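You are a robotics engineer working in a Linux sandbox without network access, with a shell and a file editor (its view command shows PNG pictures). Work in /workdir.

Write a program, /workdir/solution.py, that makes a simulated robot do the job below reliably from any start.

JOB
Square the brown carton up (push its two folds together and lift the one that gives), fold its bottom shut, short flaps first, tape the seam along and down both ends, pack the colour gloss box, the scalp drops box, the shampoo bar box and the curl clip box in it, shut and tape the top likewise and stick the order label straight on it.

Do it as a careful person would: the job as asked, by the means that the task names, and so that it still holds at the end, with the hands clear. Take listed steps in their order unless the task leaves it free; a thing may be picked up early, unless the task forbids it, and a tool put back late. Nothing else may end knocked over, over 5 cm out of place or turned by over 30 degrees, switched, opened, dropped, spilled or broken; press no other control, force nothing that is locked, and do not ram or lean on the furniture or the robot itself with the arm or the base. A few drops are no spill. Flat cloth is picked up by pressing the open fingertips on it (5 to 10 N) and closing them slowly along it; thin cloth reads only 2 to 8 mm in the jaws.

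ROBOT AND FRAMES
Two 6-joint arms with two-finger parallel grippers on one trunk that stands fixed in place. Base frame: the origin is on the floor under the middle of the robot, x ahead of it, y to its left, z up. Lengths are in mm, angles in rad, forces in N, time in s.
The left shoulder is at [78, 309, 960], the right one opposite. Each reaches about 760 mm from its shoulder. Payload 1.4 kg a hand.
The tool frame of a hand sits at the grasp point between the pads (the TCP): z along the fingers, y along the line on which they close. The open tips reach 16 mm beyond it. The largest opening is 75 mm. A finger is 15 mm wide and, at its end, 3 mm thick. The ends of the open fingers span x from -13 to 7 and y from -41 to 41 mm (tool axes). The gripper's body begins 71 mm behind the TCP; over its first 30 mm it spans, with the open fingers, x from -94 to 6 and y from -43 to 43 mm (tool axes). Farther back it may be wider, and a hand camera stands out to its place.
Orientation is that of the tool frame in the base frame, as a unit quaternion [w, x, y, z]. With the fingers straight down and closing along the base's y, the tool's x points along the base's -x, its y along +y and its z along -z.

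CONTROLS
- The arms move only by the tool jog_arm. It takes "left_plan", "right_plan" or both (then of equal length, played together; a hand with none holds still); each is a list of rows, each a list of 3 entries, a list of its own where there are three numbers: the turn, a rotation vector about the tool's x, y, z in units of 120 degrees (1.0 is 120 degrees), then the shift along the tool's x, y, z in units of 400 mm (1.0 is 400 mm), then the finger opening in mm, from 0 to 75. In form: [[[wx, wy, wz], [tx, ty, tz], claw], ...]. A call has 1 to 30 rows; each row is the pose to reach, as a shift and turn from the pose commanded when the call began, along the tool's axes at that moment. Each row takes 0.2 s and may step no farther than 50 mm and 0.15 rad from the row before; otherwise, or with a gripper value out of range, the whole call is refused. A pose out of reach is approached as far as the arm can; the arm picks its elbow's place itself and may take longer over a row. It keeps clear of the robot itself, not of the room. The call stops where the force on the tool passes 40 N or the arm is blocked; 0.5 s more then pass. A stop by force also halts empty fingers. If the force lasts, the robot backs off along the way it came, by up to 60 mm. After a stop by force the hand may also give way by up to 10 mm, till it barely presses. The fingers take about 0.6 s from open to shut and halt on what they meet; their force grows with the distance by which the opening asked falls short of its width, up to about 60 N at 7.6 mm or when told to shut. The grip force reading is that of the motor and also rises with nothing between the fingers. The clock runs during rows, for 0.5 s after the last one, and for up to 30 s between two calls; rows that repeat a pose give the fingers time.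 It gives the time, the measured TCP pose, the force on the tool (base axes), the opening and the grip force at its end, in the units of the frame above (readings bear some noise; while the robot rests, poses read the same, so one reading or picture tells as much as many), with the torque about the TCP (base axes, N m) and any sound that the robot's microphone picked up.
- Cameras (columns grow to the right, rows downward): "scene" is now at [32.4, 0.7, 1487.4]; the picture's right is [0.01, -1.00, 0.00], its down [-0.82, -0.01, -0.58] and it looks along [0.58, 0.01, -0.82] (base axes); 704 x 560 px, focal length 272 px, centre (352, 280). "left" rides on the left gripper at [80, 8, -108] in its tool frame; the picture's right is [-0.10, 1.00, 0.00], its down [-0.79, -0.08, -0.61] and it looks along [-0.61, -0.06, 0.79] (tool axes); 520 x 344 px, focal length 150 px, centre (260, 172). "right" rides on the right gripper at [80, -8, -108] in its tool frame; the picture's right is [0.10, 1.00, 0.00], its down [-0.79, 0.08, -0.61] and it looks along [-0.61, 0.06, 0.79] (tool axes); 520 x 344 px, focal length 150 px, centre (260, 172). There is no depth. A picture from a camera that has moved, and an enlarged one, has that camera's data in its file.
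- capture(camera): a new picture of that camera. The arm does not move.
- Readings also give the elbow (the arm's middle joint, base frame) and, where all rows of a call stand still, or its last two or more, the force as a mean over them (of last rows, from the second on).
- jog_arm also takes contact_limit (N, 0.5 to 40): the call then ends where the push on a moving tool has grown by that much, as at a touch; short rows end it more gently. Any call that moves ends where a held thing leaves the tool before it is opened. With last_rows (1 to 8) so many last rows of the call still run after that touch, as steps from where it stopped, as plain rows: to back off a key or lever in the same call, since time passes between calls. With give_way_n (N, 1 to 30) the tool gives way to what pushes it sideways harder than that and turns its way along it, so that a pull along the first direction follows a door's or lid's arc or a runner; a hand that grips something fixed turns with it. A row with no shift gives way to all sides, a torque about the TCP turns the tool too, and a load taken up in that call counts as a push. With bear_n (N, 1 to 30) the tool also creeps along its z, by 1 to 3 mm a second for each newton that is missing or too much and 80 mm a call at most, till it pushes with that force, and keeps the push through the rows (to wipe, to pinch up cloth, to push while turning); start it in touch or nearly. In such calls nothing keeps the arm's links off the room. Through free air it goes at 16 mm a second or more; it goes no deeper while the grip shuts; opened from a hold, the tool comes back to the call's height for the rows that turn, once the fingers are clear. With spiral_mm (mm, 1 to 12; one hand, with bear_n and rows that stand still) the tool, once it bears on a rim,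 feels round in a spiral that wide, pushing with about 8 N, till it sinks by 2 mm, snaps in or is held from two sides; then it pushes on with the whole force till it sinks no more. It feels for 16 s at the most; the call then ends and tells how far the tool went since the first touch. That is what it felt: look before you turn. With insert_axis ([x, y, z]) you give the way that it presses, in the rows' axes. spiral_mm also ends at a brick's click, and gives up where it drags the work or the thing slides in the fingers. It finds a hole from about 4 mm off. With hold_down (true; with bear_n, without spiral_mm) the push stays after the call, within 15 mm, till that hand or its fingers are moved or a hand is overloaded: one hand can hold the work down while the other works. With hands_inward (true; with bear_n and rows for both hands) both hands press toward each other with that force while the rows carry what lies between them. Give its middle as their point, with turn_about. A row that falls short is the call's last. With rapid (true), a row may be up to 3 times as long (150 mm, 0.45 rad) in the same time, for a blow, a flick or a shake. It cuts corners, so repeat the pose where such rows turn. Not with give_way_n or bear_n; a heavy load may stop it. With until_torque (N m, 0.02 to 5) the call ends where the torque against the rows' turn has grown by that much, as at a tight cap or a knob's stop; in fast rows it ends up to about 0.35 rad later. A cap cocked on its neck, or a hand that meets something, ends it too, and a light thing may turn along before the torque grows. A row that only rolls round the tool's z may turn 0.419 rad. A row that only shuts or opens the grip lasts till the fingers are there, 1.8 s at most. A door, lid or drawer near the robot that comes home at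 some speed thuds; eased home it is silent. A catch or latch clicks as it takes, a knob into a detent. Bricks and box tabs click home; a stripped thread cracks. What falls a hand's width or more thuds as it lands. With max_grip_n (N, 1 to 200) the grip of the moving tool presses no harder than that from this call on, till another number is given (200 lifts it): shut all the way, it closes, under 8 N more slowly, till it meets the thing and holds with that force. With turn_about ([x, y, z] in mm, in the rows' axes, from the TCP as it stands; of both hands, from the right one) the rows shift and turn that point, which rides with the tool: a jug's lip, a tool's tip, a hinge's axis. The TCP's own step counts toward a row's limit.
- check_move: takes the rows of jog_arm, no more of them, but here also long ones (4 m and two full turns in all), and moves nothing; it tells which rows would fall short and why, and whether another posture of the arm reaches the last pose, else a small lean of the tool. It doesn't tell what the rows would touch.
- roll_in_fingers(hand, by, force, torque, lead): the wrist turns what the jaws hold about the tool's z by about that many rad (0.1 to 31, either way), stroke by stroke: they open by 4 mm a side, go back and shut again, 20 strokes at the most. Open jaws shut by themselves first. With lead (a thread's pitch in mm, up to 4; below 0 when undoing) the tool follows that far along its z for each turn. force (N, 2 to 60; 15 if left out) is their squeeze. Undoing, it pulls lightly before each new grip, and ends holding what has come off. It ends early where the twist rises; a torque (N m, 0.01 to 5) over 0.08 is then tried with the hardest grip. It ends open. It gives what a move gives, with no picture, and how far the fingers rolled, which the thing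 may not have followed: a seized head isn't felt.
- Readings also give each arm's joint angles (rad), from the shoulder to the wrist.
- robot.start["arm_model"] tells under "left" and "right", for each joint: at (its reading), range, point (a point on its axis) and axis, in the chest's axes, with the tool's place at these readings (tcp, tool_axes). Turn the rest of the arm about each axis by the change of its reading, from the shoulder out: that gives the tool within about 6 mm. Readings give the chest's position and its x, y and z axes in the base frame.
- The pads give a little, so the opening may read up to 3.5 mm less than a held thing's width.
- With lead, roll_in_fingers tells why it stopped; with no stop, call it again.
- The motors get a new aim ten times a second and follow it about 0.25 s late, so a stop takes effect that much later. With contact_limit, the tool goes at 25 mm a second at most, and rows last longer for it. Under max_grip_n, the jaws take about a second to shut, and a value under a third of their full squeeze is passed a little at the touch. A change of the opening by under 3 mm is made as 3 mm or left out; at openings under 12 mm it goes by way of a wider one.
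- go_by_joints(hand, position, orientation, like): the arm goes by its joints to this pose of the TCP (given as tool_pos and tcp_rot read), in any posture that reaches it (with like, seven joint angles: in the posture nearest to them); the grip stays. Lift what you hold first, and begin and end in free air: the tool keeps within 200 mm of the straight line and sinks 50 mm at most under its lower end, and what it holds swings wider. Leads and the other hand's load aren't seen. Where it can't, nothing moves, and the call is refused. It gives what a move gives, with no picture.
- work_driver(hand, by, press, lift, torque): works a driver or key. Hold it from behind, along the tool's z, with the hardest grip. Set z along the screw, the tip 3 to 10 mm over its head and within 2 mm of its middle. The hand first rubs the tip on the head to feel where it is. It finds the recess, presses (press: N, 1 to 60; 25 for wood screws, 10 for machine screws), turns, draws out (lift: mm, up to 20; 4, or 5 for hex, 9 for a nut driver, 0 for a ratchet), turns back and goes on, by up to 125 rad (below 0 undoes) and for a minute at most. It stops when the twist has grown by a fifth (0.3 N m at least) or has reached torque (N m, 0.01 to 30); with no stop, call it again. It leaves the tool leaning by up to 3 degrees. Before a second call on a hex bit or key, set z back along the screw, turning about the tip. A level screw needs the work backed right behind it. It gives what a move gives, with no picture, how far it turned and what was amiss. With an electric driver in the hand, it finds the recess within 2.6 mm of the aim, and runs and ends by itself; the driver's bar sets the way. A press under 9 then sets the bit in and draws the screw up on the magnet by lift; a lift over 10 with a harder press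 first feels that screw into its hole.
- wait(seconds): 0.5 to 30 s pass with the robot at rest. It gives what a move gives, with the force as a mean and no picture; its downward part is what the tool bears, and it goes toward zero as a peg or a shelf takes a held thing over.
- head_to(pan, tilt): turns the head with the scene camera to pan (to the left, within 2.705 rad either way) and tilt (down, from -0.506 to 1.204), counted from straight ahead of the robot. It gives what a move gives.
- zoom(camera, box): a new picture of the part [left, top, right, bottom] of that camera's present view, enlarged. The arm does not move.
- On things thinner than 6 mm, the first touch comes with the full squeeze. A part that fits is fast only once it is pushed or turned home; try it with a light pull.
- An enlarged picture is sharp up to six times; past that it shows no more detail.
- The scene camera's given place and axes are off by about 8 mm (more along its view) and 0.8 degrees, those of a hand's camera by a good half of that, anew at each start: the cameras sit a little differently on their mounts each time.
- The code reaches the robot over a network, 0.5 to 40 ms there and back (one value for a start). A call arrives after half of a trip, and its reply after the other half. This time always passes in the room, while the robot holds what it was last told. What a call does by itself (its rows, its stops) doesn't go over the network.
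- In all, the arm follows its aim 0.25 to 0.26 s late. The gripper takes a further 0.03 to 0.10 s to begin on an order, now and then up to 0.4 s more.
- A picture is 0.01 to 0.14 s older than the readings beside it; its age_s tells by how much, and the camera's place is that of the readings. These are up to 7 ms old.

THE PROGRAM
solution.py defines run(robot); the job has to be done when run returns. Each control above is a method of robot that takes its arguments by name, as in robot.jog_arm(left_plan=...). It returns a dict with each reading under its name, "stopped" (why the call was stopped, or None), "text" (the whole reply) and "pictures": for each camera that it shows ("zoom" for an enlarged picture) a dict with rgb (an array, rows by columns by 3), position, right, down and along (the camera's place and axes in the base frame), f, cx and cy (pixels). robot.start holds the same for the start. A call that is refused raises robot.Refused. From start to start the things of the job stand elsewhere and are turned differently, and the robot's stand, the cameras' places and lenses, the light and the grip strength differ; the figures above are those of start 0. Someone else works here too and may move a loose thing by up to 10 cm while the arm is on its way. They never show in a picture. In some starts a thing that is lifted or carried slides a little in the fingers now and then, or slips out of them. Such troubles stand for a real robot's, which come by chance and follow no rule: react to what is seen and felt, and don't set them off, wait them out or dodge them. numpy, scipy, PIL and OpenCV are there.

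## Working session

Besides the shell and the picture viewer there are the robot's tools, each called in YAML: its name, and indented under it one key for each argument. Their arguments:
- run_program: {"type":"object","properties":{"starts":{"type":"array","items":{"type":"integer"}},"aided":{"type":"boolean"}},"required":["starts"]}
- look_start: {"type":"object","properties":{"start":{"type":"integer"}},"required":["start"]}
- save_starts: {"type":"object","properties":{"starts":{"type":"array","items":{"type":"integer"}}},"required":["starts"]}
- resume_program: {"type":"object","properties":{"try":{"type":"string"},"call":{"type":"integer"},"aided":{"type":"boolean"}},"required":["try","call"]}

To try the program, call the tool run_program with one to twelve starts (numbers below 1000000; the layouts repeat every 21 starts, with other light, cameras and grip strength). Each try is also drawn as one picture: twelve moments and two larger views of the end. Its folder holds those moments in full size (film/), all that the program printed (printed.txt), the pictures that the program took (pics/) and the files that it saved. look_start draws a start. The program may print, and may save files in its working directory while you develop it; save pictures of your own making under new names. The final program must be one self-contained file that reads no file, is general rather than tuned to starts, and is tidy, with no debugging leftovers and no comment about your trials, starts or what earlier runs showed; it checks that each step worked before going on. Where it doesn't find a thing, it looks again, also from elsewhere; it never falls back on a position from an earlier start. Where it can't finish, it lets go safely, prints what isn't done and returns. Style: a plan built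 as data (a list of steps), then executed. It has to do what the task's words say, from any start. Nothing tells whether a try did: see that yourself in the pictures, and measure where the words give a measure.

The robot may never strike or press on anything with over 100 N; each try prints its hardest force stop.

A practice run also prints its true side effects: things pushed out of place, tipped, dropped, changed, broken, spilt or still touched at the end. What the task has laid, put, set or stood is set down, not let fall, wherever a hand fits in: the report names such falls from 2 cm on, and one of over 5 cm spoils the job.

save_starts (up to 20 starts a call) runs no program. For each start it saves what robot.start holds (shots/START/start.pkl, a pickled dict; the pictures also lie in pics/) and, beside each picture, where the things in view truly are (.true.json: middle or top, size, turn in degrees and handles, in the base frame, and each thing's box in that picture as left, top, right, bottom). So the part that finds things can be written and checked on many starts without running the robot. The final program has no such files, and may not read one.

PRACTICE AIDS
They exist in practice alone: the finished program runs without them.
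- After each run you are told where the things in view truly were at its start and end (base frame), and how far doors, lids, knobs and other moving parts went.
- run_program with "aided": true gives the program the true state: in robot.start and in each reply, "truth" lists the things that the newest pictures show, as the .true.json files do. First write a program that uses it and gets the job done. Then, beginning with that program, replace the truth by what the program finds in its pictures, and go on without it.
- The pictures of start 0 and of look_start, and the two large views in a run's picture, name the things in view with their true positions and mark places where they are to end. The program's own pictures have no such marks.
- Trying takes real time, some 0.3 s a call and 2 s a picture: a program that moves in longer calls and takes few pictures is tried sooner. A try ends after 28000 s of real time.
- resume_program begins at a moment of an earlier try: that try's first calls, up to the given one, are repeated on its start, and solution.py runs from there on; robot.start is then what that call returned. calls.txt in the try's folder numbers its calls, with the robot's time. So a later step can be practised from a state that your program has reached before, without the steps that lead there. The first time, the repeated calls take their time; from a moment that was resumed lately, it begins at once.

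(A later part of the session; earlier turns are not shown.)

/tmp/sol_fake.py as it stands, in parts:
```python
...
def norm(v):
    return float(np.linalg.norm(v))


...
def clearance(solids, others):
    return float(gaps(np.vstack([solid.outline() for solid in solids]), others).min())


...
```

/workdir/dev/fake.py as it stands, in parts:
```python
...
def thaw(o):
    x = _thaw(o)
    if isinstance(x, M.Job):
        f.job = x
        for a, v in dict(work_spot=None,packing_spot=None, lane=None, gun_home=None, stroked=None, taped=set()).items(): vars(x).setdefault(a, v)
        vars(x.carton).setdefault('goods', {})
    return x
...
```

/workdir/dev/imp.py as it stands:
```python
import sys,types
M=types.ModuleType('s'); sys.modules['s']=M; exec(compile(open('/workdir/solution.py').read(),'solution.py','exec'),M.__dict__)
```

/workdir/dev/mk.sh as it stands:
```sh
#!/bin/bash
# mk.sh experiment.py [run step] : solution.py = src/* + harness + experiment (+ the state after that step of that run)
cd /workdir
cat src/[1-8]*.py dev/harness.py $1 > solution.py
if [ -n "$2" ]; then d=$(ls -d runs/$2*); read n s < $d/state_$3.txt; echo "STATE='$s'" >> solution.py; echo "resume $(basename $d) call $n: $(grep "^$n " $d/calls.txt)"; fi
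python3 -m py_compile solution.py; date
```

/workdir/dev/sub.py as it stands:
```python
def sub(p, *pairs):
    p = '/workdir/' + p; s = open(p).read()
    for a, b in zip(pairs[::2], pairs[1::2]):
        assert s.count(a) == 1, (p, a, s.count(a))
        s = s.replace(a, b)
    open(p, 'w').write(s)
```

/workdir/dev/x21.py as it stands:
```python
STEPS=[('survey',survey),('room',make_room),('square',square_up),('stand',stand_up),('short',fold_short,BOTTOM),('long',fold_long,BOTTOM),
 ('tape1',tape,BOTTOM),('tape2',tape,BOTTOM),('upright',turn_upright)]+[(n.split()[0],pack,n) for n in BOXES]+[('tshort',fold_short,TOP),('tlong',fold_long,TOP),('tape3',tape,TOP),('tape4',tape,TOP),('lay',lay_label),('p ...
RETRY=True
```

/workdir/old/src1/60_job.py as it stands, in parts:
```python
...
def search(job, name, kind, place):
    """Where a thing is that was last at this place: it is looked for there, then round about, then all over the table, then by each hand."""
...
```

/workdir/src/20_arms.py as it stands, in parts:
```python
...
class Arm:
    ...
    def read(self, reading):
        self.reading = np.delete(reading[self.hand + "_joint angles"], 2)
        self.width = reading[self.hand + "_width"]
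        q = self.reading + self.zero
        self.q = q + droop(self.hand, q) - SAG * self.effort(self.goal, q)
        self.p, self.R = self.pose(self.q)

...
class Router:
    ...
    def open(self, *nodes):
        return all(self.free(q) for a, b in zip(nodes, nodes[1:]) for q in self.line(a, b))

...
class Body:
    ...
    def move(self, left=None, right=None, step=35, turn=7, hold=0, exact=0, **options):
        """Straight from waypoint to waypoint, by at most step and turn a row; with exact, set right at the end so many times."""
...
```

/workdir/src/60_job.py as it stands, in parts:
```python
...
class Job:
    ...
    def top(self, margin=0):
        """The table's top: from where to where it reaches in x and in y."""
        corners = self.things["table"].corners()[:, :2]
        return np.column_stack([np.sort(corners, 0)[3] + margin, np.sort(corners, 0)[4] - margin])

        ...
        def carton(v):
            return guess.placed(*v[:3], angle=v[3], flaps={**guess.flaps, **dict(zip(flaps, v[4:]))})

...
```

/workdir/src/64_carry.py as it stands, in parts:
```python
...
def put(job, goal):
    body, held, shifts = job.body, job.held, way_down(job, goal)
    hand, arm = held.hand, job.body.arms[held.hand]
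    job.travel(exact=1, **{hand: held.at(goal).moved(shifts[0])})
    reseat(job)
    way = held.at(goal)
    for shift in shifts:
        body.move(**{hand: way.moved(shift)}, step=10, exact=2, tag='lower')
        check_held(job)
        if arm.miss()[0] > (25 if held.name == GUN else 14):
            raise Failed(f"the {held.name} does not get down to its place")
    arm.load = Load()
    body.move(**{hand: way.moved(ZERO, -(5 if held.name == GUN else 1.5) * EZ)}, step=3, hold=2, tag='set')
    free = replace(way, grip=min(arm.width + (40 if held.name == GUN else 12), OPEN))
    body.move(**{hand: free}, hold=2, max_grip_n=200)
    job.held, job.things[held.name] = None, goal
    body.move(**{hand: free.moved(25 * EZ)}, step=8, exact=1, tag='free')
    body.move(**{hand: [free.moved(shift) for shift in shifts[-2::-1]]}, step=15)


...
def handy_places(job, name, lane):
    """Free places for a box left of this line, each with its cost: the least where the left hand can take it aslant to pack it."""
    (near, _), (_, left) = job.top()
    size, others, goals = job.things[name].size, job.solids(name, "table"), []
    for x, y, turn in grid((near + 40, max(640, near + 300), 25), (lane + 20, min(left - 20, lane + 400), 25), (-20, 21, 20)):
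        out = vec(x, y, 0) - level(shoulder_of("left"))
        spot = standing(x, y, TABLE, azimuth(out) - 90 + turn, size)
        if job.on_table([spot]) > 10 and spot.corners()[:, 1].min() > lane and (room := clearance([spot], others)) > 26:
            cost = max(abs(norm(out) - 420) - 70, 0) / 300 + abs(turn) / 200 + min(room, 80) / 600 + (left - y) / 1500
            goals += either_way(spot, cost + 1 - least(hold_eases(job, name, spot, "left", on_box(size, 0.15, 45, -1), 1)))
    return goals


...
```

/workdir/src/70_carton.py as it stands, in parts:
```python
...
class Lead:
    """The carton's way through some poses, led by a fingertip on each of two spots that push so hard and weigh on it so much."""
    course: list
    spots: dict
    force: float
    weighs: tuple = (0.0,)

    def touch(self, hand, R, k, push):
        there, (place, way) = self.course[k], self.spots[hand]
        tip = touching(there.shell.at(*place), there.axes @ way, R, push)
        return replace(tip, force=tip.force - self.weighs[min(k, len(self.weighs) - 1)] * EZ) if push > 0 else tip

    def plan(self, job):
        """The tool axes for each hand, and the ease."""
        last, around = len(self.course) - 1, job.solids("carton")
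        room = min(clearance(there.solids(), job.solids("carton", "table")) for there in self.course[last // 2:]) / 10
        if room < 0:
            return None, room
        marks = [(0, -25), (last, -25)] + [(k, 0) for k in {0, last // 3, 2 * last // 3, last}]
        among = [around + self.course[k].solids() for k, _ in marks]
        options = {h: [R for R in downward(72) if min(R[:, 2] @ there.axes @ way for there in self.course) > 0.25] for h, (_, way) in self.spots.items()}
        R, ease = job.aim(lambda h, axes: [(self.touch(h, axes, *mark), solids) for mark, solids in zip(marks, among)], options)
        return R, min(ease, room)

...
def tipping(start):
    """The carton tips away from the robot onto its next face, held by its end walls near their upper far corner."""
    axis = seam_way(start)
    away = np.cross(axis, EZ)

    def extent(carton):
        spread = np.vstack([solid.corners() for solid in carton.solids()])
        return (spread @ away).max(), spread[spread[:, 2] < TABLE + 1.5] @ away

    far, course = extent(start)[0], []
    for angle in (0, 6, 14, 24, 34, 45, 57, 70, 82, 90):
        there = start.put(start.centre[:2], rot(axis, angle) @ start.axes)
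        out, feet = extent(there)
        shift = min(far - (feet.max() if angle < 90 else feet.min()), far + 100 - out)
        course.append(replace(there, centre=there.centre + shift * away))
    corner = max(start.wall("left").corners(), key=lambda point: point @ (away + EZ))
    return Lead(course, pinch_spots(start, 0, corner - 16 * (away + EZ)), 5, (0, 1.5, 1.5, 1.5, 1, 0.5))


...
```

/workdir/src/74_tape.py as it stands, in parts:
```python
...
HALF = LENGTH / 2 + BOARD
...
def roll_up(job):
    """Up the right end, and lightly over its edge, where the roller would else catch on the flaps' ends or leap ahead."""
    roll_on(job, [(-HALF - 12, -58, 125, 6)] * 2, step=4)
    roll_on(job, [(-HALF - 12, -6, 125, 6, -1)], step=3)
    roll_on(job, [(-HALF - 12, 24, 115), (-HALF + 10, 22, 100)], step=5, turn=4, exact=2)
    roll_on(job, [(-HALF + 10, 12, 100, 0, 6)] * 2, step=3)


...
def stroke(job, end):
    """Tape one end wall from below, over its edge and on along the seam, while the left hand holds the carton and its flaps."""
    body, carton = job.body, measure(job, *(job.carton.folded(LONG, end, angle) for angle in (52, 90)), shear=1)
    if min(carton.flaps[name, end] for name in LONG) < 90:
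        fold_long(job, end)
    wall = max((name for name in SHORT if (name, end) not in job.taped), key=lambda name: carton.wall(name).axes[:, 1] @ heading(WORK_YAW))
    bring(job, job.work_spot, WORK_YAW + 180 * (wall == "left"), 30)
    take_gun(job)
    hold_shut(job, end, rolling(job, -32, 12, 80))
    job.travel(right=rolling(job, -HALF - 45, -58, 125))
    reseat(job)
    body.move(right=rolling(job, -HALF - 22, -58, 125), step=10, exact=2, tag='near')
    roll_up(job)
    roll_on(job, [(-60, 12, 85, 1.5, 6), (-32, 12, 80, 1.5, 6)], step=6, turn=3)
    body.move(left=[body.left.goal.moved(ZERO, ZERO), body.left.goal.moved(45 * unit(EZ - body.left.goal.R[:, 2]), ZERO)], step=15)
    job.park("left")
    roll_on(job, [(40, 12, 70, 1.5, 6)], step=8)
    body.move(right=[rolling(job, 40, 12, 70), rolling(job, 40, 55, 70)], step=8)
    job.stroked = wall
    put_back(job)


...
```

```bash
cd /workdir; cat > /tmp/e1.py <<'EOF'
exec(open('/workdir/dev/sub.py').read())
sub('src/70_carton.py','''    """The carton's way through some poses, led by a fingertip on each of two spots that push so hard and weigh on it so much."""''',
'''    """The carton's way through some poses, led by a fingertip on each of two spots that push so hard and weigh on it so much; it may stray so far."""''',
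'''    weighs: tuple = (0.0,)
''','''    weighs: tuple = (0.0,)
    strays: float = 10.0
''','''self.course[last // 2:]) / 10''','''self.course[last // 2:]) / self.strays''',
'''5, (0, 1.5, 1.5, 1.5, 1, 0.5))''','''5, (0, 1.5, 1.5, 1.5, 1, 0.5), 45)''')
EOF
python3 /tmp/e1.py; for x in "48 476" "51 1077"; do set -- $x; echo "--- $1"; grep -B12 -A8 "STOP $2" runs/096_start$1/out.txt | cut -c1-220; done
```

```text
--- 48
  TRUE  #447 [ 423.2 -154.7  864. ] psi=101.8 ang=89.6 rb=89 fb=53 up=[ 0. -0.] n=5
  seen #451 [ 413.9 -153.2  864. ] psi=101.3 ang=90.0 fb=54 rb=89 bb=48 lb=89 s=[0.6, 0.6, 0.6, 0.59, 0.59] moved=[-0.3 -0. ] -0.0
  TRUE  #451 [ 423.2 -154.7  864. ] psi=101.8 ang=89.6 rb=89 fb=53 up=[ 0. -0.] n=5
   confirm [ 580.4 -603.6   16.6] 0.89
carry tape gun right [-50.  -17.5  -4. ] [0.64, 0.0, -0.77] [ 580.4 -603.6   16.6] -> [ 520.4 -543.6   40. ]
   confirm [ 587.4 -598.8   17.6   -1.4] 0.89
  down #463 t=943.2 r tip=[ 552.6 -625.3  752.5] e=[-2.1  2.   1.2] re=[0.7 0.5 0. ] w=65.7
  shut #464 t=945.8 r tip=[ 553.4 -626.6  752.7] e=[-1.5  0.8  1.4] re=[ 0.4  0.3 -0.3] w=22.0
  lift #465 t=947.8 r tip=[ 552.  -627.1  793.4] e=[ -2.7   0.3 -12.8] re=[ 0.1  0.7 -0.1] w=22.0
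  lower #471 t=955.1 r tip=[ 499.7 -583.   809. ] e=[ 0.2 -0.6 -0.1] re=[-0.3 -0.2  0. ] w=22.0
  lower #474 t=959.4 r tip=[ 499.7 -584.   757.4] e=[ 0.2 -1.6 -2.7] re=[ 0.  -0.  -0.1] w=22.0
  set #475 t=961.0 r tip=[ 499.7 -579.9  753.7] e=[ 0.2  2.3 -0.5] re=[ 0.6 -0.2  0. ] w=22.0
  STOP 476 stopped in row 2 (right hand): the force on the tool passed its limit at 40 N (the readings are from after the stop); the commanded pose is now the measured one
MISHAP tape1 a hand has run into something or lost its hold # 476
  seen #495 [ 413.9 -153.2  864. ] psi=101.3 ang=90.0 fb=54 rb=89 bb=48 lb=89 s=[0.6, 0.6, 0.54, 0.43] moved=[0. 0.] 0.0
  TRUE  #495 [ 423.2 -154.7  864. ] psi=101.8 ang=89.6 rb=89 fb=53 up=[ 0. -0.] n=5
  seen #499 [ 413.9 -153.2  864. ] psi=101.3 ang=90.0 fb=54 rb=89 bb=49 lb=89 s=[0.6, 0.6, 0.6, 0.59, 0.59] moved=[0. 0.] 0.0
  TRUE  #499 [ 423.2 -154.7  864. ] psi=101.8 ang=89.6 rb=89 fb=53 up=[ 0. -0.] n=5
   confirm [ 580.7 -572.8   12.3] 0.19
   confirm [ 512.8 -542.1   37.8] 0.86
   confirm [ 517.3 -546.8   38.1    5.5] 0.96
--- 51
  roll #1051 t=2005.4 r tip=[ 512.2 -384.1  914.7] e=[-0.6 -3.8  0.5] re=[-0.6 -0.4 -0.3] w=21.9
  roll #1052 t=2009.7 r tip=[ 514.2 -383.5  967. ] e=[ 1.4 -3.1  0.7] re=[-0.8 -0.4 -0.4] w=21.9
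  roll #1055 t=2018.3 r tip=[ 485.9 -293.2 1038.5] e=[-1.3  0.1  0.4] re=[ 0.2  0.1 -0.2] w=21.9
  roll #1056 t=2020.0 r tip=[ 487.4 -291.3 1029.4] e=[0.2 1.9 1.2] re=[-0.  -0.2  0.6] w=21.9
  roll #1057 t=2025.5 r tip=[ 447.7 -155.3 1041.9] e=[-1.3  7.2  2.2] re=[1.6 0.  1.1] w=21.9
  roll #1062 t=2039.6 r tip=[ 418.4  -51.5 1040.9] e=[-1.2 10.3  3.8] re=[ 2.8 -0.3  1.7] w=21.9
   reseat [-0.3  0.4 -0.4] [ 0.3  0.2 -0.1] 0.78
      true ([527.0, -540.0, 828.0], 38.0, 1) est [ 517.2 -543.9  827.1] was [ 517.5 -543.5  826.6]
  lower #1073 t=2059.7 r tip=[ 495.8 -586.9  810.5] e=[ 3.8 -2.8  4.6] re=[-0.7 -0.8  0.1] w=21.9
  ?? lower #1073 r e=[ 3.8 -2.8  4.6] p=[ 491.3 -590.   825.6] q=[-0.78, 1.02, 1.06, 1.0, 1.23, 1.71] dq=[-0.1  0.   0.9  0.1  0.1  0. ] cmd=[ 0.3 -2.7 -1.4 -1.5 -5.2  0.9] apart=634 trunk=121
  lower #1075 t=2063.0 r tip=[ 492.6 -584.4  757.9] e=[ 0.7 -0.4  1. ] re=[-0.2 -0.3  0. ] w=21.9
  set #1076 t=2064.5 r tip=[ 490.7 -585.4  751.6] e=[-1.1 -1.4  0.7] re=[-0.2  0.2 -0.1] w=21.9
  STOP 1077 stopped in row 2 (right hand): the force on the tool passed its limit at 40 N (the readings are from after the stop); the commanded pose is now the measured one
MISHAP tape3 a hand has run into something or lost its hold # 1077
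  ??  #1087 r e=[ 1.8 -1.3  4.4] p=[ 489.3 -588.5  825.3] q=[-0.78, 1.02, 1.05, 1.02, 1.23, 1.71] dq=[-0.1 -0.2  1.5 -1.2 -0.1 -0. ] cmd=[ 0.4 -1.7 -0.4  0.4 -1.   0.8] apart=636 trunk=121
  seen #1100 [ 423.7 -136.8  789.8] psi=-73.8 ang=90.6 fb=90 ft=90 rb=90 rt=90 bb=90 bt=90 lb=90 lt=90 s=[0.5, 0.5, 0.38] moved=[-0.1 -0.2] -0.1
  TRUE  #1100 [ 432.8 -134.9  789.9] psi=-73.5 ang=90.6  up=[0.1 0. ] n=2
   tape [0.5, 0.46, 0.45, 0.44, 0.46, 0.45, 0.45, 0.44, 0.43, 0.43, 0.43, 0.43, 0.44]
   tape [0.28, 0.28, 0.32, 0.31, 0.32]
== tape3 done #1105 t=2096.8 cpu=18.0
  seen #1106 [ 423.7 -136.8  789.8] psi=-73.8 ang=90.6 fb=90 ft=90 rb=90 rt=90 bb=90 bt=90 lb=90 lt=90 s=[0.5, 0.49, 0.39, 0.49] moved=[-0.   0.1] 0.0
```

```bash
cd /workdir; for k in 54 56; do echo "--- $k"; grep -B9 "MISHAP.*caught" runs/096_start$k/out.txt | cut -c1-200; done
```

```text
--- 54
  TRUE  #559 [ 422.5 -144.4  864. ] psi=-73.4 ang=88.7 rb=92 bb=90 fb=90 lb=93 up=[ 0.1 -0. ] n=10
   reseat [1.4 0.1 0.8] [ 0.1  0.6 -0.3] 0.84
      true ([505.0, -416.0, 946.0], 103.0, 93) est [ 506.  -416.7  944.3] was [ 506.4 -417.3  945.6]
  near #566 t=1120.2 r tip=[ 519.8 -401.4  988.1] e=[ 0.3 -0.7 -0.5] re=[-0.  -0.2 -0.2] w=21.8
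  roll #567 t=1121.9 r tip=[ 515.7 -394.7  987.1] e=[-1.  -3.3 -1.4] re=[-0.2  0.2 -0.8] w=21.8
  roll #568 t=1126.2 r tip=[ 499.3 -350.5 1051.5] e=[-16.   38.5  10.6] re=[10.1  5.1  6.1] w=21.8
  roll #571 t=1134.8 r tip=[ 490.9 -304.3 1111.7] e=[ 0.6 -0.  -1.2] re=[ 0.3  0.6 -0.1] w=21.8
  roll #572 t=1136.6 r tip=[ 489.2 -309.8 1096.7] e=[-1.2 -5.2 -6.1] re=[-3.3 -0.4  0. ] w=21.8
  roll #573 t=1142.1 r tip=[ 449.6 -222.1 1082.9] e=[ -1.2 -45.2 -30.3] re=[-13.9   4.5  -5.9] w=21.8
MISHAP tape2 the tape gun is caught # 573
--
  TRUE  #624 [ 416.1 -136.   864. ] psi=-80.4 ang=88.6 rb=92 bb=90 fb=90 lb=93 bt=-5 up=[0. 0.] n=10
   reseat [-0.3  0.9  0.8] [0.  1.1 0.2] 0.83
      true ([464.0, -414.0, 946.0], 96.0, 92) est [ 465.1 -415.   945.6] was [ 465.4 -415.8  945. ]
  near #631 t=1241.4 r tip=[ 480.2 -401.5  988. ] e=[ 0.2 -0.1 -1.2] re=[0.2 0.  0.2] w=21.8
  roll #632 t=1243.0 r tip=[ 477.3 -394.   986.2] e=[-1.  -2.2 -2.8] re=[-0.2  0.3 -0.5] w=21.8
  roll #633 t=1247.3 r tip=[ 478.3 -393.7 1040. ] e=[ 0.  -1.9 -1.1] re=[-0.4  0.2 -0.4] w=21.8
  roll #635 t=1254.8 r tip=[ 463.4 -301.8 1112.9] e=[ 0.6  0.2 -0.4] re=[-0.1 -0.2  0.2] w=21.8
  roll #636 t=1256.5 r tip=[ 461.5 -302.9 1105.3] e=[-1.4 -0.7  1.9] re=[-0.  -0.2 -0.5] w=21.8
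  roll #637 t=1262.0 r tip=[ 425.5 -218.  1061.6] e=[-13.1 -47.1 -50.9] re=[-14.5   9.2  -5.6] w=21.8
MISHAP tape2 the tape gun is caught # 637
--- 56
  TRUE  #562 [ 441.  -145.2  864. ] psi=-74.8 ang=89.5 rb=91 bb=90 fb=90 lb=92 up=[-0. -0.] n=10
   reseat [-1.8 -0.2  0. ] [ 0.1 -0.6 -0.2] 0.83
      true ([516.0, -417.0, 940.0], 102.0, 92) est [ 502.9 -419.7  942.3] was [ 501.5 -418.8  941.1]
  near #570 t=1130.3 r tip=[ 515.3 -402.3  986.2] e=[-0.9 -0.2 -1.5] re=[ 0.1  0.2 -0.2] w=21.8
  roll #571 t=1131.8 r tip=[ 513.7 -394.9  987.9] e=[ 0.1 -2.4  0.2] re=[-0.6 -0.4 -0.3] w=21.8
  roll #572 t=1136.1 r tip=[ 512.7 -392.1 1042.9] e=[-0.9  0.3  3.2] re=[ 0.3  0.2 -0.2] w=21.8
  roll #575 t=1144.7 r tip=[ 490.7 -305.5 1108.5] e=[ 0.9 -0.1 -2.8] re=[ 0.   0.4 -0.1] w=21.8
  roll #576 t=1146.5 r tip=[ 488.6 -309.2 1098.4] e=[-1.3 -3.7 -2.8] re=[-3.6 -0.6  0.8] w=21.8
  roll #577 t=1152.0 r tip=[ 447.  -216.5 1076.6] e=[ -6.8 -39.3 -34.3] re=[-13.    5.8  -4.1] w=21.8
MISHAP tape2 the tape gun is caught # 577
```

```bash
cd /workdir; grep "^47[3-8] " runs/096_start48/calls.txt | cut -c1-420; grep "^107[4-9] " runs/096_start51/calls.txt | cut -c1-420; ls runs/096_start51; grep -h "set #" runs/096_start*/out.txt | grep " r tip" | grep "w=2[12]" | awk '{print}' | cut -c1-110 | head -70
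```

```text
473 958.3 s jog_arm
474 959.4 s jog_arm
475 961.0 s jog_arm
476 961.8 s jog_arm
477 962.5 s go_by_joints
478 963.3 s go_by_joints
1074 2061.8 s jog_arm
1075 2063.0 s jog_arm
1076 2064.5 s jog_arm
1077 2065.3 s jog_arm
1078 2066.0 s go_by_joints
1079 2066.7 s go_by_joints
calls.txt
cases.txt
film
film.png
out.txt
pics
printed.txt
solution.py
state_colour.txt
state_curl.txt
state_gunback.txt
state_lay.txt
state_long.txt
state_press.txt
state_room.txt
state_scalp.txt
state_shampoo.txt
state_short.txt
state_square.txt
state_stand.txt
state_survey.txt
state_tape1.txt
state_tape2.txt
state_tape3.txt
state_tape4.txt
state_tlong.txt
state_tshort.txt
state_upright.txt
truth.jsonl
  set #383 t=778.7 r tip=[ 510.9 -564.4  750.7] e=[-0.4 -1.1  0.1] re=[ 0.  -0.1 -0.2] w=21.8
  set #441 t=897.1 r tip=[ 505.9 -569.2  753.2] e=[-1.8 -2.4 -1.9] re=[-0.   0.7 -1. ] w=21.8
  set #555 t=1118.5 r tip=[ 502.5 -571.2  754.1] e=[-0.7 -0.2  1.3] re=[0.1 0.5 0.1] w=21.8
  set #380 t=785.4 r tip=[ 459.3 -619.3  745.7] e=[-3.2  2.  -3.4] re=[ 0.6  0.3 -0.2] w=21.8
  set #439 t=904.2 r tip=[ 452.  -616.5  750. ] e=[-2.2  0.4 -0.8] re=[ 0.   0.5 -0. ] w=21.8
  set #552 t=1119.7 r tip=[ 451.7 -615.   747.9] e=[-1.3  0.5  0.6] re=[ 0.8  0.2 -0.3] w=21.8
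  set #981 t=1922.5 r tip=[ 456.1 -612.   747. ] e=[ 1.  -1.8  2.7] re=[-0.3 -0.4  0.2] w=21.8
  set #1099 t=2145.3 r tip=[ 456.7 -606.5  745.1] e=[-0.8  1.5  1.7] re=[ 0.5 -0.  -0.1] w=21.8
  set #1202 t=2376.3 r tip=[ 439.3 -598.1  743.9] e=[-3.1  2.4 -3.2] re=[0.6 0.5 0.1] w=21.8
  set #471 t=947.1 r tip=[ 492.1 -616.   747.2] e=[-1.3  3.7 -4.5] re=[0.7 0.5 0.2] w=21.7
  set #532 t=1067.8 r tip=[ 484.8 -619.5  753.4] e=[-2.8 -1.7 -2.5] re=[-0.1  0.9 -0.6] w=21.7
  set #650 t=1289.2 r tip=[ 482.7 -624.3  747.4] e=[-1.3 -3.8 -0.2] re=[-0.7  0.1 -0.1] w=21.7
  set #1132 t=2210.7 r tip=[ 483.4 -625.5  752.4] e=[-0.6 -1.6 -2.4] re=[-0.3  0.5 -0.3] w=21.7
  set #1249 t=2432.3 r tip=[ 483.9 -623.6  750.9] e=[-0.3  0.4 -1.8] re=[ 0.6  0.4 -0.6] w=21.7
  set #1365 t=2670.2 r tip=[ 510.3 -609.4  749.4] e=[-3.7  1.4 -4.1] re=[ 0.2  0.8 -0.5] w=21.7
  set #475 t=961.0 r tip=[ 499.7 -579.9  753.7] e=[ 0.2  2.3 -0.5] re=[ 0.6 -0.2  0. ] w=22.0
  set #551 t=1107.8 r tip=[ 489.4 -585.4  756. ] e=[-2.5  1.2  0.4] re=[ 0.2  0.4 -0.4] w=21.7
  set #668 t=1332.5 r tip=[ 488.7 -587.6  750. ] e=[ 0.8 -0.9  0.6] re=[ 0.2  0.6 -0.2] w=21.7
  set #1089 t=2117.7 r tip=[ 487.8 -586.4  753.6] e=[-2.6 -0.9 -0.2] re=[-0.3  0.7 -0.3] w=21.7
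  set #1215 t=2356.3 r tip=[ 489.3 -585.5  753.3] e=[-0.3 -0.7  3.3] re=[-0.1  0.6 -0.2] w=21.7
  set #1318 t=2570.2 r tip=[ 545.1 -632.8  754. ] e=[-3.6  2.3 -2.5] re=[ 0.7  0.5 -0.1] w=21.7
  set #402 t=822.2 r tip=[ 448.1 -562.   748. ] e=[-2.2  2.1 -1.8] re=[0.3 0.7 0.1] w=21.8
  set #460 t=940.7 r tip=[ 446.8 -565.1  753.7] e=[-0.1  0.2  0.2] re=[ 0.3 -0.3 -0. ] w=21.8
  set #573 t=1156.3 r tip=[ 443.8 -564.3  752.4] e=[-1.6  2.4 -2.6] re=[ 0.6  0.  -0.3] w=21.8
  set #1016 t=1975.0 r tip=[ 443.9 -559.5  753.9] e=[-0.6  4.1 -1.4] re=[ 1.2 -0.  -0. ] w=21.8
  set #1129 t=2188.8 r tip=[ 445.6 -558.8  753.4] e=[ 2.2  1.9 -1.4] re=[ 0.9 -0.6  0.1] w=21.8
  set #1223 t=2402.1 r tip=[ 431.5 -546.2  748.5] e=[-2.3  1.6 -1.4] re=[0.3 0.6 0.1] w=21.8
  set #414 t=829.1 r tip=[ 480.4 -596.4  749. ] e=[-3.2 -1.5 -4.4] re=[ 0.6  0.6 -0.7] w=21.8
  set #474 t=948.6 r tip=[ 481.2 -596.6  749.3] e=[-0.9 -1.8 -0.4] re=[-0.   0.2 -0.9] w=21.8
  set #591 t=1169.3 r tip=[ 473.9 -604.3  748.9] e=[-0.5 -1.8  1.2] re=[ 0.  -0.3 -0.1] w=21.8
  set #1023 t=1974.9 r tip=[ 480.3 -600.3  748.7] e=[0.3 0.8 0.4] re=[ 0.7 -0.  -0.3] w=21.8
  set #1142 t=2198.2 r tip=[ 476.8 -600.9  749.6] e=[-1.6 -0.4  1.5] re=[ 0.5  0.1 -0.2] w=21.8
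  set #1246 t=2412.0 r tip=[ 633.7 -556.9  747.5] e=[-2.1 -0.9 -4.3] re=[-0.2  0.7 -0.6] w=21.8
  set #429 t=874.5 r tip=[ 497.9 -584.3  747.9] e=[-1.8  0.3 -0.8] re=[ 0.3  0.1 -0.2] w=21.9
  set #487 t=990.6 r tip=[ 492.7 -581.9  753.7] e=[-0.3  0.9 -0.6] re=[ 0.6  0.1 -0.8] w=21.9
  set #600 t=1203.4 r tip=[ 491.  -585.5  752.9] e=[-1.2 -0.  -0.3] re=[ 0.3  0.4 -0.5] w=21.9
  set #1076 t=2064.5 r tip=[ 490.7 -585.4  751.6] e=[-1.1 -1.4  0.7] re=[-0.2  0.2 -0.1] w=21.9
  set #1205 t=2293.4 r tip=[ 487.8 -589.9  753.5] e=[ 1.4 -0.  -5.6] re=[ 0.6 -0.8 -0.2] w=21.9
  set #1315 t=2530.6 r tip=[ 509.4 -565.2  744.6] e=[-0.6 -1.1 -4.9] re=[ 0.2  0.2 -0.1] w=21.9
  set #463 t=979.6 r tip=[ 427.5 -620.8  747. ] e=[-2.1  2.7 -2.7] re=[0.7 0.3 0.2] w=21.8
  set #522 t=1099.7 r tip=[ 425.2 -619.8  749.7] e=[-0.9  1.1 -0.7] re=[ 0.6 -0.  -0.2] w=21.8
  set #636 t=1319.4 r tip=[ 425.3 -620.3  752. ] e=[-1.3 -1.  -0.1] re=[ 0.   0.4 -0.6] w=21.8
  set #1086 t=2166.5 r tip=[ 425.9 -622.   751.4] e=[ 0.8 -1.5  0.1] re=[-0.5  0.2  0.1] w=21.8
  set #1201 t=2387.4 r tip=[ 425.3 -621.3  748.6] e=[0.9 1.2 0.5] re=[ 0.7 -0.2 -0.2] w=21.8
  set #415 t=837.8 r tip=[ 436.2 -576.6  752.2] e=[-2.6 -0.7  1. ] re=[ 0.1  0.5 -0.5] w=21.8
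  set #476 t=959.8 r tip=[ 432.3 -579.5  756.1] e=[ 1.7  0.5 -3.9] re=[ 0.6 -0.8 -0.3] w=21.8
  set #595 t=1180.4 r tip=[ 433.8 -578.6  753.7] e=[0.6 0.6 0.1] re=[ 0.6 -0.5 -0.2] w=21.8
  set #656 t=1296.8 r tip=[ 433.9 -576.9  754.4] e=[ 0.4  1.6 -2.3] re=[ 0.6 -0.5 -0.1] w=21.8
  set #715 t=1415.6 r tip=[ 434.3 -578.7  755.3] e=[-1.3 -1.8 -2.8] re=[ 0.1  0.3 -0.6] w=21.8
  set #1160 t=2250.3 r tip=[ 436.2 -576.4  756. ] e=[ 0.1  1.7 -2.6] re=[ 0.6 -0.6  0. ] w=21.8
  set #1273 t=2465.5 r tip=[ 437.8 -575.2  753.8] e=[-0.2  0.1  2.1] re=[-0.   0.3 -0.1] w=21.8
  set #1364 t=2671.1 r tip=[ 423.7 -563.9  749.2] e=[-1.5 -1.   0.4] re=[-0.2  0.4 -0.1] w=21.8
  set #484 t=943.1 r tip=[ 397.2 -669.7  743.2] e=[-5.3  1.8 -6.4] re=[ 0.2  1.4 -0.1] w=22.0
  set #541 t=1057.7 r tip=[ 390.7 -675.9  751.4] e=[-4.6 -2.4 -2.6] re=[-0.3  1.2 -0.8] w=21.7
  set #656 t=1274.6 r tip=[ 394.2 -673.4  746.7] e=[-0.7 -0.1  1.6] re=[-0.1  0.3 -0.1] w=21.7
  set #418 t=849.5 r tip=[ 485.9 -609.   747.6] e=[-4.8 -0.9 -3.4] re=[ 0.   0.7 -0.2] w=21.8
  set #478 t=969.4 r tip=[ 475.8 -615.5  749.8] e=[-1.7  0.5 -0.5] re=[ 0.   0.4 -0.6] w=21.8
  set #599 t=1190.3 r tip=[ 480.  -610.7  753.4] e=[-0.3  0.7 -1.4] re=[ 0.4 -0.1  0.5] w=21.8
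  set #659 t=1307.8 r tip=[ 481.3 -611.2  755.7] e=[-0.4 -0.7 -2.7] re=[ 0.4  0.1 -0.4] w=21.8
  set #1132 t=2174.5 r tip=[ 482.6 -608.2  755.9] e=[-2.9  0.6 -2.8] re=[ 0.4  0.5 -0.5] w=21.8
  set #1247 t=2391.9 r tip=[ 481.2 -609.1  747.1] e=[ 0.5 -0.5 -0.2] re=[ 0.4 -0.3 -0.2] w=21.8
  set #1343 t=2610.8 r tip=[ 521.4 -582.7  748.1] e=[-2.9 -1.6 -4.5] re=[-0.   0.6 -0.2] w=21.8
```

```bash
cd /workdir; for k in 54 56; do echo "--- $k"; grep -B12 -A14 "MISHAP.*caught" runs/096_start$k/out.txt | grep "TRUE\|MISH\|shut #.* l " | cut -c1-160; done; python3 - <<'EOF'
import re,glob,numpy as np
R=[]
for f in sorted(glob.glob('/workdir/runs/096_start*/out.txt')):
    L=[l for l in open(f) if l.startswith('  roll') or (l.startswith('  near') and 'w=2' in l and ' r tip' in l) or l.startswith('== tape')]
    cur=[];out=[]
    for l in L:
        if l.startswith('  near'): cur=[]; out.append(cur)
        elif l.startswith('  roll'):
            e=np.array(re.search(r' e=\[([^\]]*)\]',l)[1].split(),float); r=np.array(re.search(r're=\[([^\]]*)\]',l)[1].split(),float)
            cur.append(f"({e[1]+3.3*r[0]:4.0f},{e[2]:3.0f})")
    for c in out: print(f[-10:-8],' '.join(c))
EOF
```

```text
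--- 54
  shut #558 t=1106.6 l tip=[392.8 -58.7 915.6] e=[-10.6  15.2   1.5] re=[3.4 2.3 0.6] w=40.3
  TRUE  #559 [ 422.5 -144.4  864. ] psi=-73.4 ang=88.7 rb=92 bb=90 fb=90 lb=93 up=[ 0.1 -0. ] n=10
MISHAP tape2 the tape gun is caught # 573
  TRUE  #603 [ 411.2 -136.9  864. ] psi=-80.3 ang=88.6 lb=93 up=[0. 0.] n=4
  shut #623 t=1228.3 l tip=[393.3 -48.4 916.3] e=[-9.8 16.4  2. ] re=[2.8 2.5 0.3] w=40.0
  TRUE  #624 [ 416.1 -136.   864. ] psi=-80.4 ang=88.6 rb=92 bb=90 fb=90 lb=93 bt=-5 up=[0. 0.] n=10
MISHAP tape2 the tape gun is caught # 637
  TRUE  #664 [ 418.5 -130.8  864. ] psi=-82.9 ang=88.5  up=[-0. -0.] n=3
--- 56
  shut #561 t=1117.1 l tip=[397.5 -58.6 918.4] e=[-9.6 15.5  4.2] re=[3.4 1.9 0.5] w=40.5
  TRUE  #562 [ 441.  -145.2  864. ] psi=-74.8 ang=89.5 rb=91 bb=90 fb=90 lb=92 up=[-0. -0.] n=10
MISHAP tape2 the tape gun is caught # 577
  TRUE  #607 [ 433.1 -133.7  864. ] psi=-80.2 ang=89.5 lb=92 up=[-0. -0.] n=4
45 (  -6,  3) (  -5, -2) (  -1,  2) (   2,  6) (  15,  4) (  23,  5)
45 (  -7,  3) (  -6,  1) (   3, -2) (   0,  4) (  10,  4) (  14,  4)
46 (  -3, -5) (  71,  8) (  -1, -1) (  -2, -1) (  10, -2) (  19, -0)
46 (  -3, -1) (  75,  9) (   1, -2) (  -4, -0) (  10, -1) (  21,  0)
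46 (  -5, -1) (  66,  9) (   2, -0) (   0, -3) (   9, -0) (  16, -0)
46 (  -5,  1) (  67,  5) (  -0,  2) (   4, -3) (  12, -1) (  17, -0)
47 (  -4,  0) (  -2, -3) (  -0,  0) (   3,  3) (   7,  2) (  16,  3)
47 (  -3,  0) (  -2, -2) (  -2, -4) (   0,  3) (  12,  2) (  21,  3)
47 (  -4,  2) (  -4,  4) (  -1, -1) (  -1,  2) (  11,  3) (  19,  4)
47 (  -4, -0) (  -4,  4) (   1,  1) (   1,  2) (  12,  3) (  19,  3)
48 (  -4,  1) (  -2,  4) (   0, -1) (  -5,  6) (  10,  5) (  25,  5)
48 (  -7,  0) (   1, -0) (   2,  0) (   2,  3) (  12,  3) (  18,  6)
48 (  -7,  0) (  62, 15) (   2, -1) (  -2,  2) (  11,  4) (  20,  5)
48 (  -6,  1) (  -7,  6) (   0, -1) (   1,  4) (   9,  4) (  19,  5)
49 (  -5,  5) (  58,  7) (   1, -1) (   1, -1) (  12, -1) (  20,  0)
49 (  -5,  2) (  66,  9) (   1, -3) (  -2,  0) (  12, -1) (  19,  1)
49 (  -6, -1) (  69, 11) (  -0, -2) (   4, -2) (  14, -0) (  18,  1)
49 (  -4,  4) (  63,  6) (  -0,  2) (   1, -2) (  13, -1) (  18,  0)
50 (  -8,  2) (   2,  2) (  -1,  1) (   1, -1) (   8, -1) (  16,  1)
50 (  -8,  2) (  -2, -3) (   0, -2) (  -4, -1) (  13, -1) (  15,  1)
50 (  -7,  4) (  68, 11) (   0,  4) (   3, -2) (  11, -1) (  18,  1)
50 (  -9,  3) (  68,  9) (   1,  1) (  -3, -2) (   7, -1) (  16, -0)
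51 (  -8,  1) (  -7,  1) (   2, -1) (  -1,  3) (  13,  2) (  20,  3)
51 (  -7,  2) (  -8, -1) (   0, -0) (  -4,  3) (   5,  2) (  14,  4)
51 (  -6,  0) (  -6,  1) (   1,  0) (   2,  1) (  12,  2) (  20,  4)
51 (  -6,  0) (  73,  8) (   3, -2) (  -2, -1) (  10,  0) (  20,  2)
53 (  -9, -1) (  69, 10) (  -0, -1) (   1,  1) (   9, -0) (  17,  2)
53 (  -8, -1) (  71, 10) (   1, -2) (  -1,  2) (   6, -1) (  15,  1)
53 (  -9,  1) (  70, 14) (  -0, -1) (  -1, -1) (  16,  1) (  21,  2)
53 (  -8,  1) (  65,  9) (   0, -2) (   2, -1) (  10, -1) (  19,  1)
54 (  -3, -1) (  54,  8) (  -1, -0) (  -3,  1) (  12,  0) (  21,  1)
54 (  -4, -1) (  72, 11) (   1, -1) ( -16, -6) ( -91,-30)
54 (  -3, -3) (  -3, -1) (  -0, -0) (  -1,  2) ( -95,-51)
54 (  -2, -2) (  -3, -2) (   3,  0) (  -0,  2) (  10,  0) (  19,  2)
54 (  -5, -3) (  27, 10) (  -0, -2) (   2,  1) (  12,  1) (  17,  2)
54 (  -5, -1) (  -3,  1) (  -1, -2) (   1,  2) (  14,  1) (  20,  2)
55 (  -6,  2) (  33,  8) (   1, -2) (   4, -0) (  13, -1) (  22,  0)
55 (  -7,  3) (  -1,  4) (   1, -0) (   2, -2) (   8, -2) (  14, -1)
56 (  -5, -1) (  -3,  3) (   1, -0) (  -0,  4) (  13,  1) (  22,  2)
56 (  -4,  0) (   1,  3) (  -0, -3) ( -16, -3) ( -82,-34)
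56 (  -2, -0) (  -1,  0) (   0, -0) (   0,  3) (  12,  1) (  19,  2)
56 (  -5, -1) (  -5,  0) (   1, -1) (   2,  2) (  12,  2) (  17,  3)
56 (  -6, -1) (  -3,  1) (   1, -0) (   1,  2) (  12,  0) (  18,  2)
```

```bash
cd /workdir; cat > /tmp/e1.py <<'EOF'
exec(open('/workdir/dev/sub.py').read())
sub('src/74_tape.py','''(-HALF - 12, -6, 125, 6, -1)''','''(-HALF - 12, -13, 125, 6, -1)''',
'''(-HALF + 10, 22, 100)], step=5''','''(-HALF + 19, 22, 100)], step=5''',
'''[(-HALF + 10, 12, 100, 0, 6)] * 2''','''[(-HALF + 19, 12, 100, 1, 6)] * 2''',
'''[(-60, 12, 85, 1.5, 6), (-32, 12, 80, 1.5, 6)]''','''[(-74, 12, 100, 1.5, 6), (-32, 12, 80, 1.5, 6)]''')
sub('src/64_carry.py','''    body.move(**{hand: free}, hold=2, max_grip_n=200)
    job.held, job.things[held.name] = None, goal
''','''    job.held, job.things[held.name] = None, goal
    body.move(**{hand: free}, hold=2, max_grip_n=200)
''')
EOF
python3 /tmp/e1.py; cat dev/all.sh; grep -v '^aim\|seen\|  ' /tmp/fake/0/out.txt | head -40; grep -B3 -A12 "fingers do not get round" runs/096_start55/out.txt | cut -c1-200 | head -50
```

```text
#!/bin/bash
# all.sh last from K... : dry runs, two at a time
cp /workdir/solution.py /tmp/sol_fake.py; export OMP_NUM_THREADS=1; last=$1; from=$2; shift 2; [ $from = - ] && from=
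printf '%s\n' "$@" | xargs -P2 -I{} sh -c "echo {} \$(python3 /workdir/dev/fake.py {} $last $from 2>&1 | tail -1) \$(grep -c '^carry' /tmp/fake/{}/out.txt) carries \$(grep -c '!!\|no route' /tmp/fake/{}/out.txt) warn \$(grep '^==' /tmp/fake/{}/out.txt | tail -1) \$(grep 'Failed:\|Error' /tmp/fake/{}/out.txt | tail -1)"
cwd /tmp/fake/0 []
spots [ 480.1 -100. ] [460.1 -24.2] lane 140.76499303981035
Traceback (most recent call last):
solution.Failed: the boxes do not get out of the way

  !! reach  right 0.02
  down #174 t=312.2 r tip=[529.7 -39.4 766.7] e=[10.1  1.  12. ] re=[ 0.6 -2.1 -0.3] w=74.9
  ?? down #174 r e=[10.1  1.  12. ] p=[531.5 -44.5 781.7] q=[0.33, 1.4, 0.44, 1.3, 1.23, 1.45] dq=[ 0.2 -0.3  3.4 -0.9 -0.1 -0. ] cmd=[-0.3 -1.7  2.7 -1.5 -1.   0.7] apart=502 trunk=76
MISHAP room the fingers do not get round the shampoo bar box # 174
  !! reach  right 0.02
spots [ 416.5 -150. ] [ 380.  -103.5] lane 61.484201052796436
   confirm [354.2 145.7  -4.7] 0.93
   confirm [467.3 232.6  80.5] 0.93
   confirm [502.6 -23.9  25.6] 1.01
   confirm [583.2 182.1  97.6] 1.03
carry shampoo bar box right [  0. -16.  15.] [0.0, 0.34, -0.94] [502.6 -23.9  25.6] -> [ 291.5   31.5 -139.2]
   confirm [515.9 -30.3  25.7   1.1] 1.4
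  !! reach  right -0.01
  ??  #196 r e=[3.1 2.6 6.3] p=[526.  -42.1 803.5] q=[0.34, 1.39, 0.39, 1.38, 1.22, 1.45] dq=[-0.1  1.  -0.5  0.9  0.1 -0.1] cmd=[-0.5  2.3 -2.   1.7 -0.9 -0.7] apart=496 trunk=78
  !! reach down right 0.02
  down #199 t=346.1 r tip=[521.6 -38.3 753.5] e=[ 1.1  1.4 -2.6] re=[-0.1 -0.1  0.2] w=74.9
```

```bash
cd /workdir; dev/mk.sh dev/x21.py; dev/all.sh room - 0; grep "^carry\|^draw" /tmp/fake/0/out.txt | cut -c1-170
```

```text
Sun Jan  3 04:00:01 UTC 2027
0 failed in room 11 carries 0 warn solution.Failed: the boxes do not get out of the way
carry shampoo bar box left [ 0.   2.8 15.8] [0.0, -0.17, -0.98] [472.3  15.2   4.1] -> [535.1 285.8  88.3]
carry scalp drops box left [ 0.   3.7 14.3] [0.0, 0.71, -0.71] [603.   58.1 -59.9] -> [660.1 235.8 -76.1]
draw near curl clip box [646.  -85.4 752.5] [-50.   86.6   0. ]
carry curl clip box left [ 0.  30.8  8.8] [0.0, -0.71, -0.71] [596.    1.2   6. ] -> [460.1  85.8  61.8]
carry curl clip box left [ 0.   2.8 13.3] [0.0, -0.17, -0.98] [460.1  85.8  61.8] -> [485.1  85.8  63.3]
carry curl clip box left [ 0.   2.8 13.3] [0.0, -0.17, -0.98] [485.1  85.8  63.3] -> [485.1  85.8  63.3]
carry curl clip box left [ 0.   2.8 13.3] [0.0, -0.17, -0.98] [485.1  85.8  63.3] -> [485.1  85.8  63.3]
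carry curl clip box left [ 0.   2.8 13.3] [0.0, -0.17, -0.98] [485.1  85.8  63.3] -> [485.1  85.8  63.3]
carry curl clip box left [ 0.   2.8 13.3] [0.0, -0.17, -0.98] [485.1  85.8  63.3] -> [485.1  85.8  63.3]
carry curl clip box left [ 0.   2.8 13.3] [0.0, -0.17, -0.98] [485.1  85.8  63.3] -> [485.1  85.8  63.3]
carry curl clip box left [ 0.   2.8 13.3] [0.0, -0.17, -0.98] [485.1  85.8  63.3] -> [485.1  85.8  63.3]
carry curl clip box left [ 0.   2.8 13.3] [0.0, -0.17, -0.98] [485.1  85.8  63.3] -> [485.1  85.8  63.3]
```

```bash
cd /workdir; cat > /tmp/l0.py <<'EOF'
exec(open('/workdir/dev/data.py').read())
import base64
job=thaw(pickle.loads(base64.b64decode(open('/workdir/v/lay/0.txt').read().split()[1]))[2])
for n,t in job.things.items(): print(n,t.centre.round(),round(t.yaw),t.size)
print(job.top(), job.carton.centre, job.carton.yaw)
import matplotlib; matplotlib.use('Agg'); import matplotlib.pyplot as plt
EOF
python3 /tmp/l0.py 2>&1 | head -12; ls shots/0/pics
```

```text
table [ 742. -265.  728.] 0 [ 700. 1200.   25.]
leaflet [ 886. -365.  872.] 7 [193. 420. 265.]
order label [735.  89. 815.] 12 [114.   76.    0.8]
tape gun [ 585. -540.  769.] 4 [307. 125.  58.]
colour gloss box [460. 215. 758.] 6 [ 36. 125.  36.]
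scalp drops box [603.  58. 758.] -60 [ 36. 100.  36.]
shampoo bar box [472.  15. 755.] 4 [50. 70. 30.]
curl clip box [646. -85. 752.] 6 [45. 65. 25.]
label feeder [760.  95. 778.] 12 [118. 120.  75.]
[[ 395.1 1089.1]
 [-863.1  333.4]] [ 490.6 -277.1  746.1] 95.07820552209687
Traceback (most recent call last):
000_left.json
000_left.png
000_left.true.json
000_right.json
000_right.png
000_right.true.json
000_scene.json
000_scene.png
000_scene.true.json
```

View /workdir/start0/pics/000_scene.png

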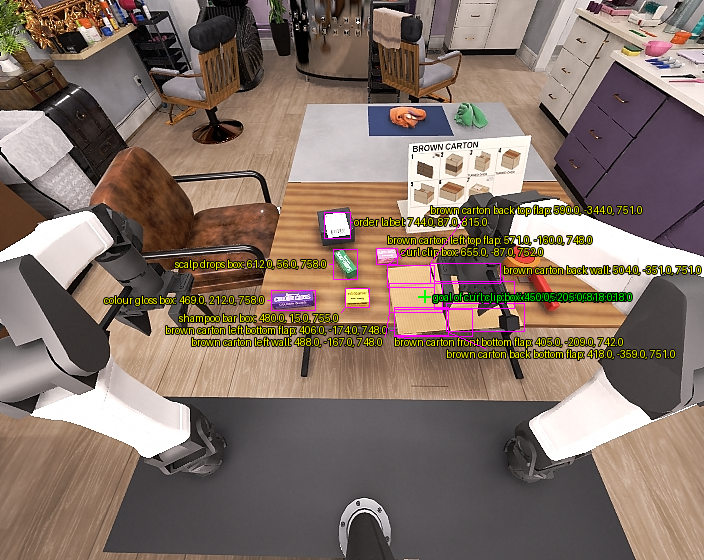

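```bash
cd /workdir; cat > /tmp/e1.py <<'EOF'
exec(open('/workdir/dev/sub.py').read())
sub('src/64_carry.py','''(room := clearance([spot], others)) > 26:
            cost = max(abs(norm(out) - 420) - 70, 0) / 300 + abs(turn) / 200 + min(room, 80) / 600 + (left - y) / 1500''',
'''(room := clearance([spot], others)) > 14:
            cost = max(abs(norm(out) - 420) - 70, 0) / 300 + abs(turn) / 200 + np.interp(room, (14, 26, 80), (1.2, 0.04, 0.13)) + (left - y) / 1500''',
'''max(640, near + 300), 25), (lane + 20, min(left - 20, lane + 400), 25)''','''max(640, near + 300), 20), (lane + 20, min(left - 20, lane + 400), 20)''')
EOF
python3 /tmp/e1.py; dev/mk.sh dev/x21.py; dev/all.sh room - 0; grep "^carry\|^draw" /tmp/fake/0/out.txt | cut -c1-170;  dev/all.sh - - 0 1 2 3 4 5 6 7 8 9 10 11 12 13 14 15 16 17 18 19 > /tmp/all.txt 2>&1 &
```

```text
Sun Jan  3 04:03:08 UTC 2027
0 3 carries 0 warn == room done #66 t=123.4 cpu=15.5
carry shampoo bar box left [ 0.   2.8 15.8] [0.0, -0.17, -0.98] [472.3  15.2   4.1] -> [555.1 280.8  67.8]
carry scalp drops box left [ 0.   3.7 14.3] [0.0, 0.71, -0.71] [603.   58.1 -59.9] -> [655.1 220.8 -77.6]
draw near curl clip box [646.  -85.4 752.5] [-50.   86.6   0. ]
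carry curl clip box left [ 0.  21.1  8.8] [0.0, -0.71, -0.71] [596.    1.2   6. ] -> [535.1 200.8  98.2]
```

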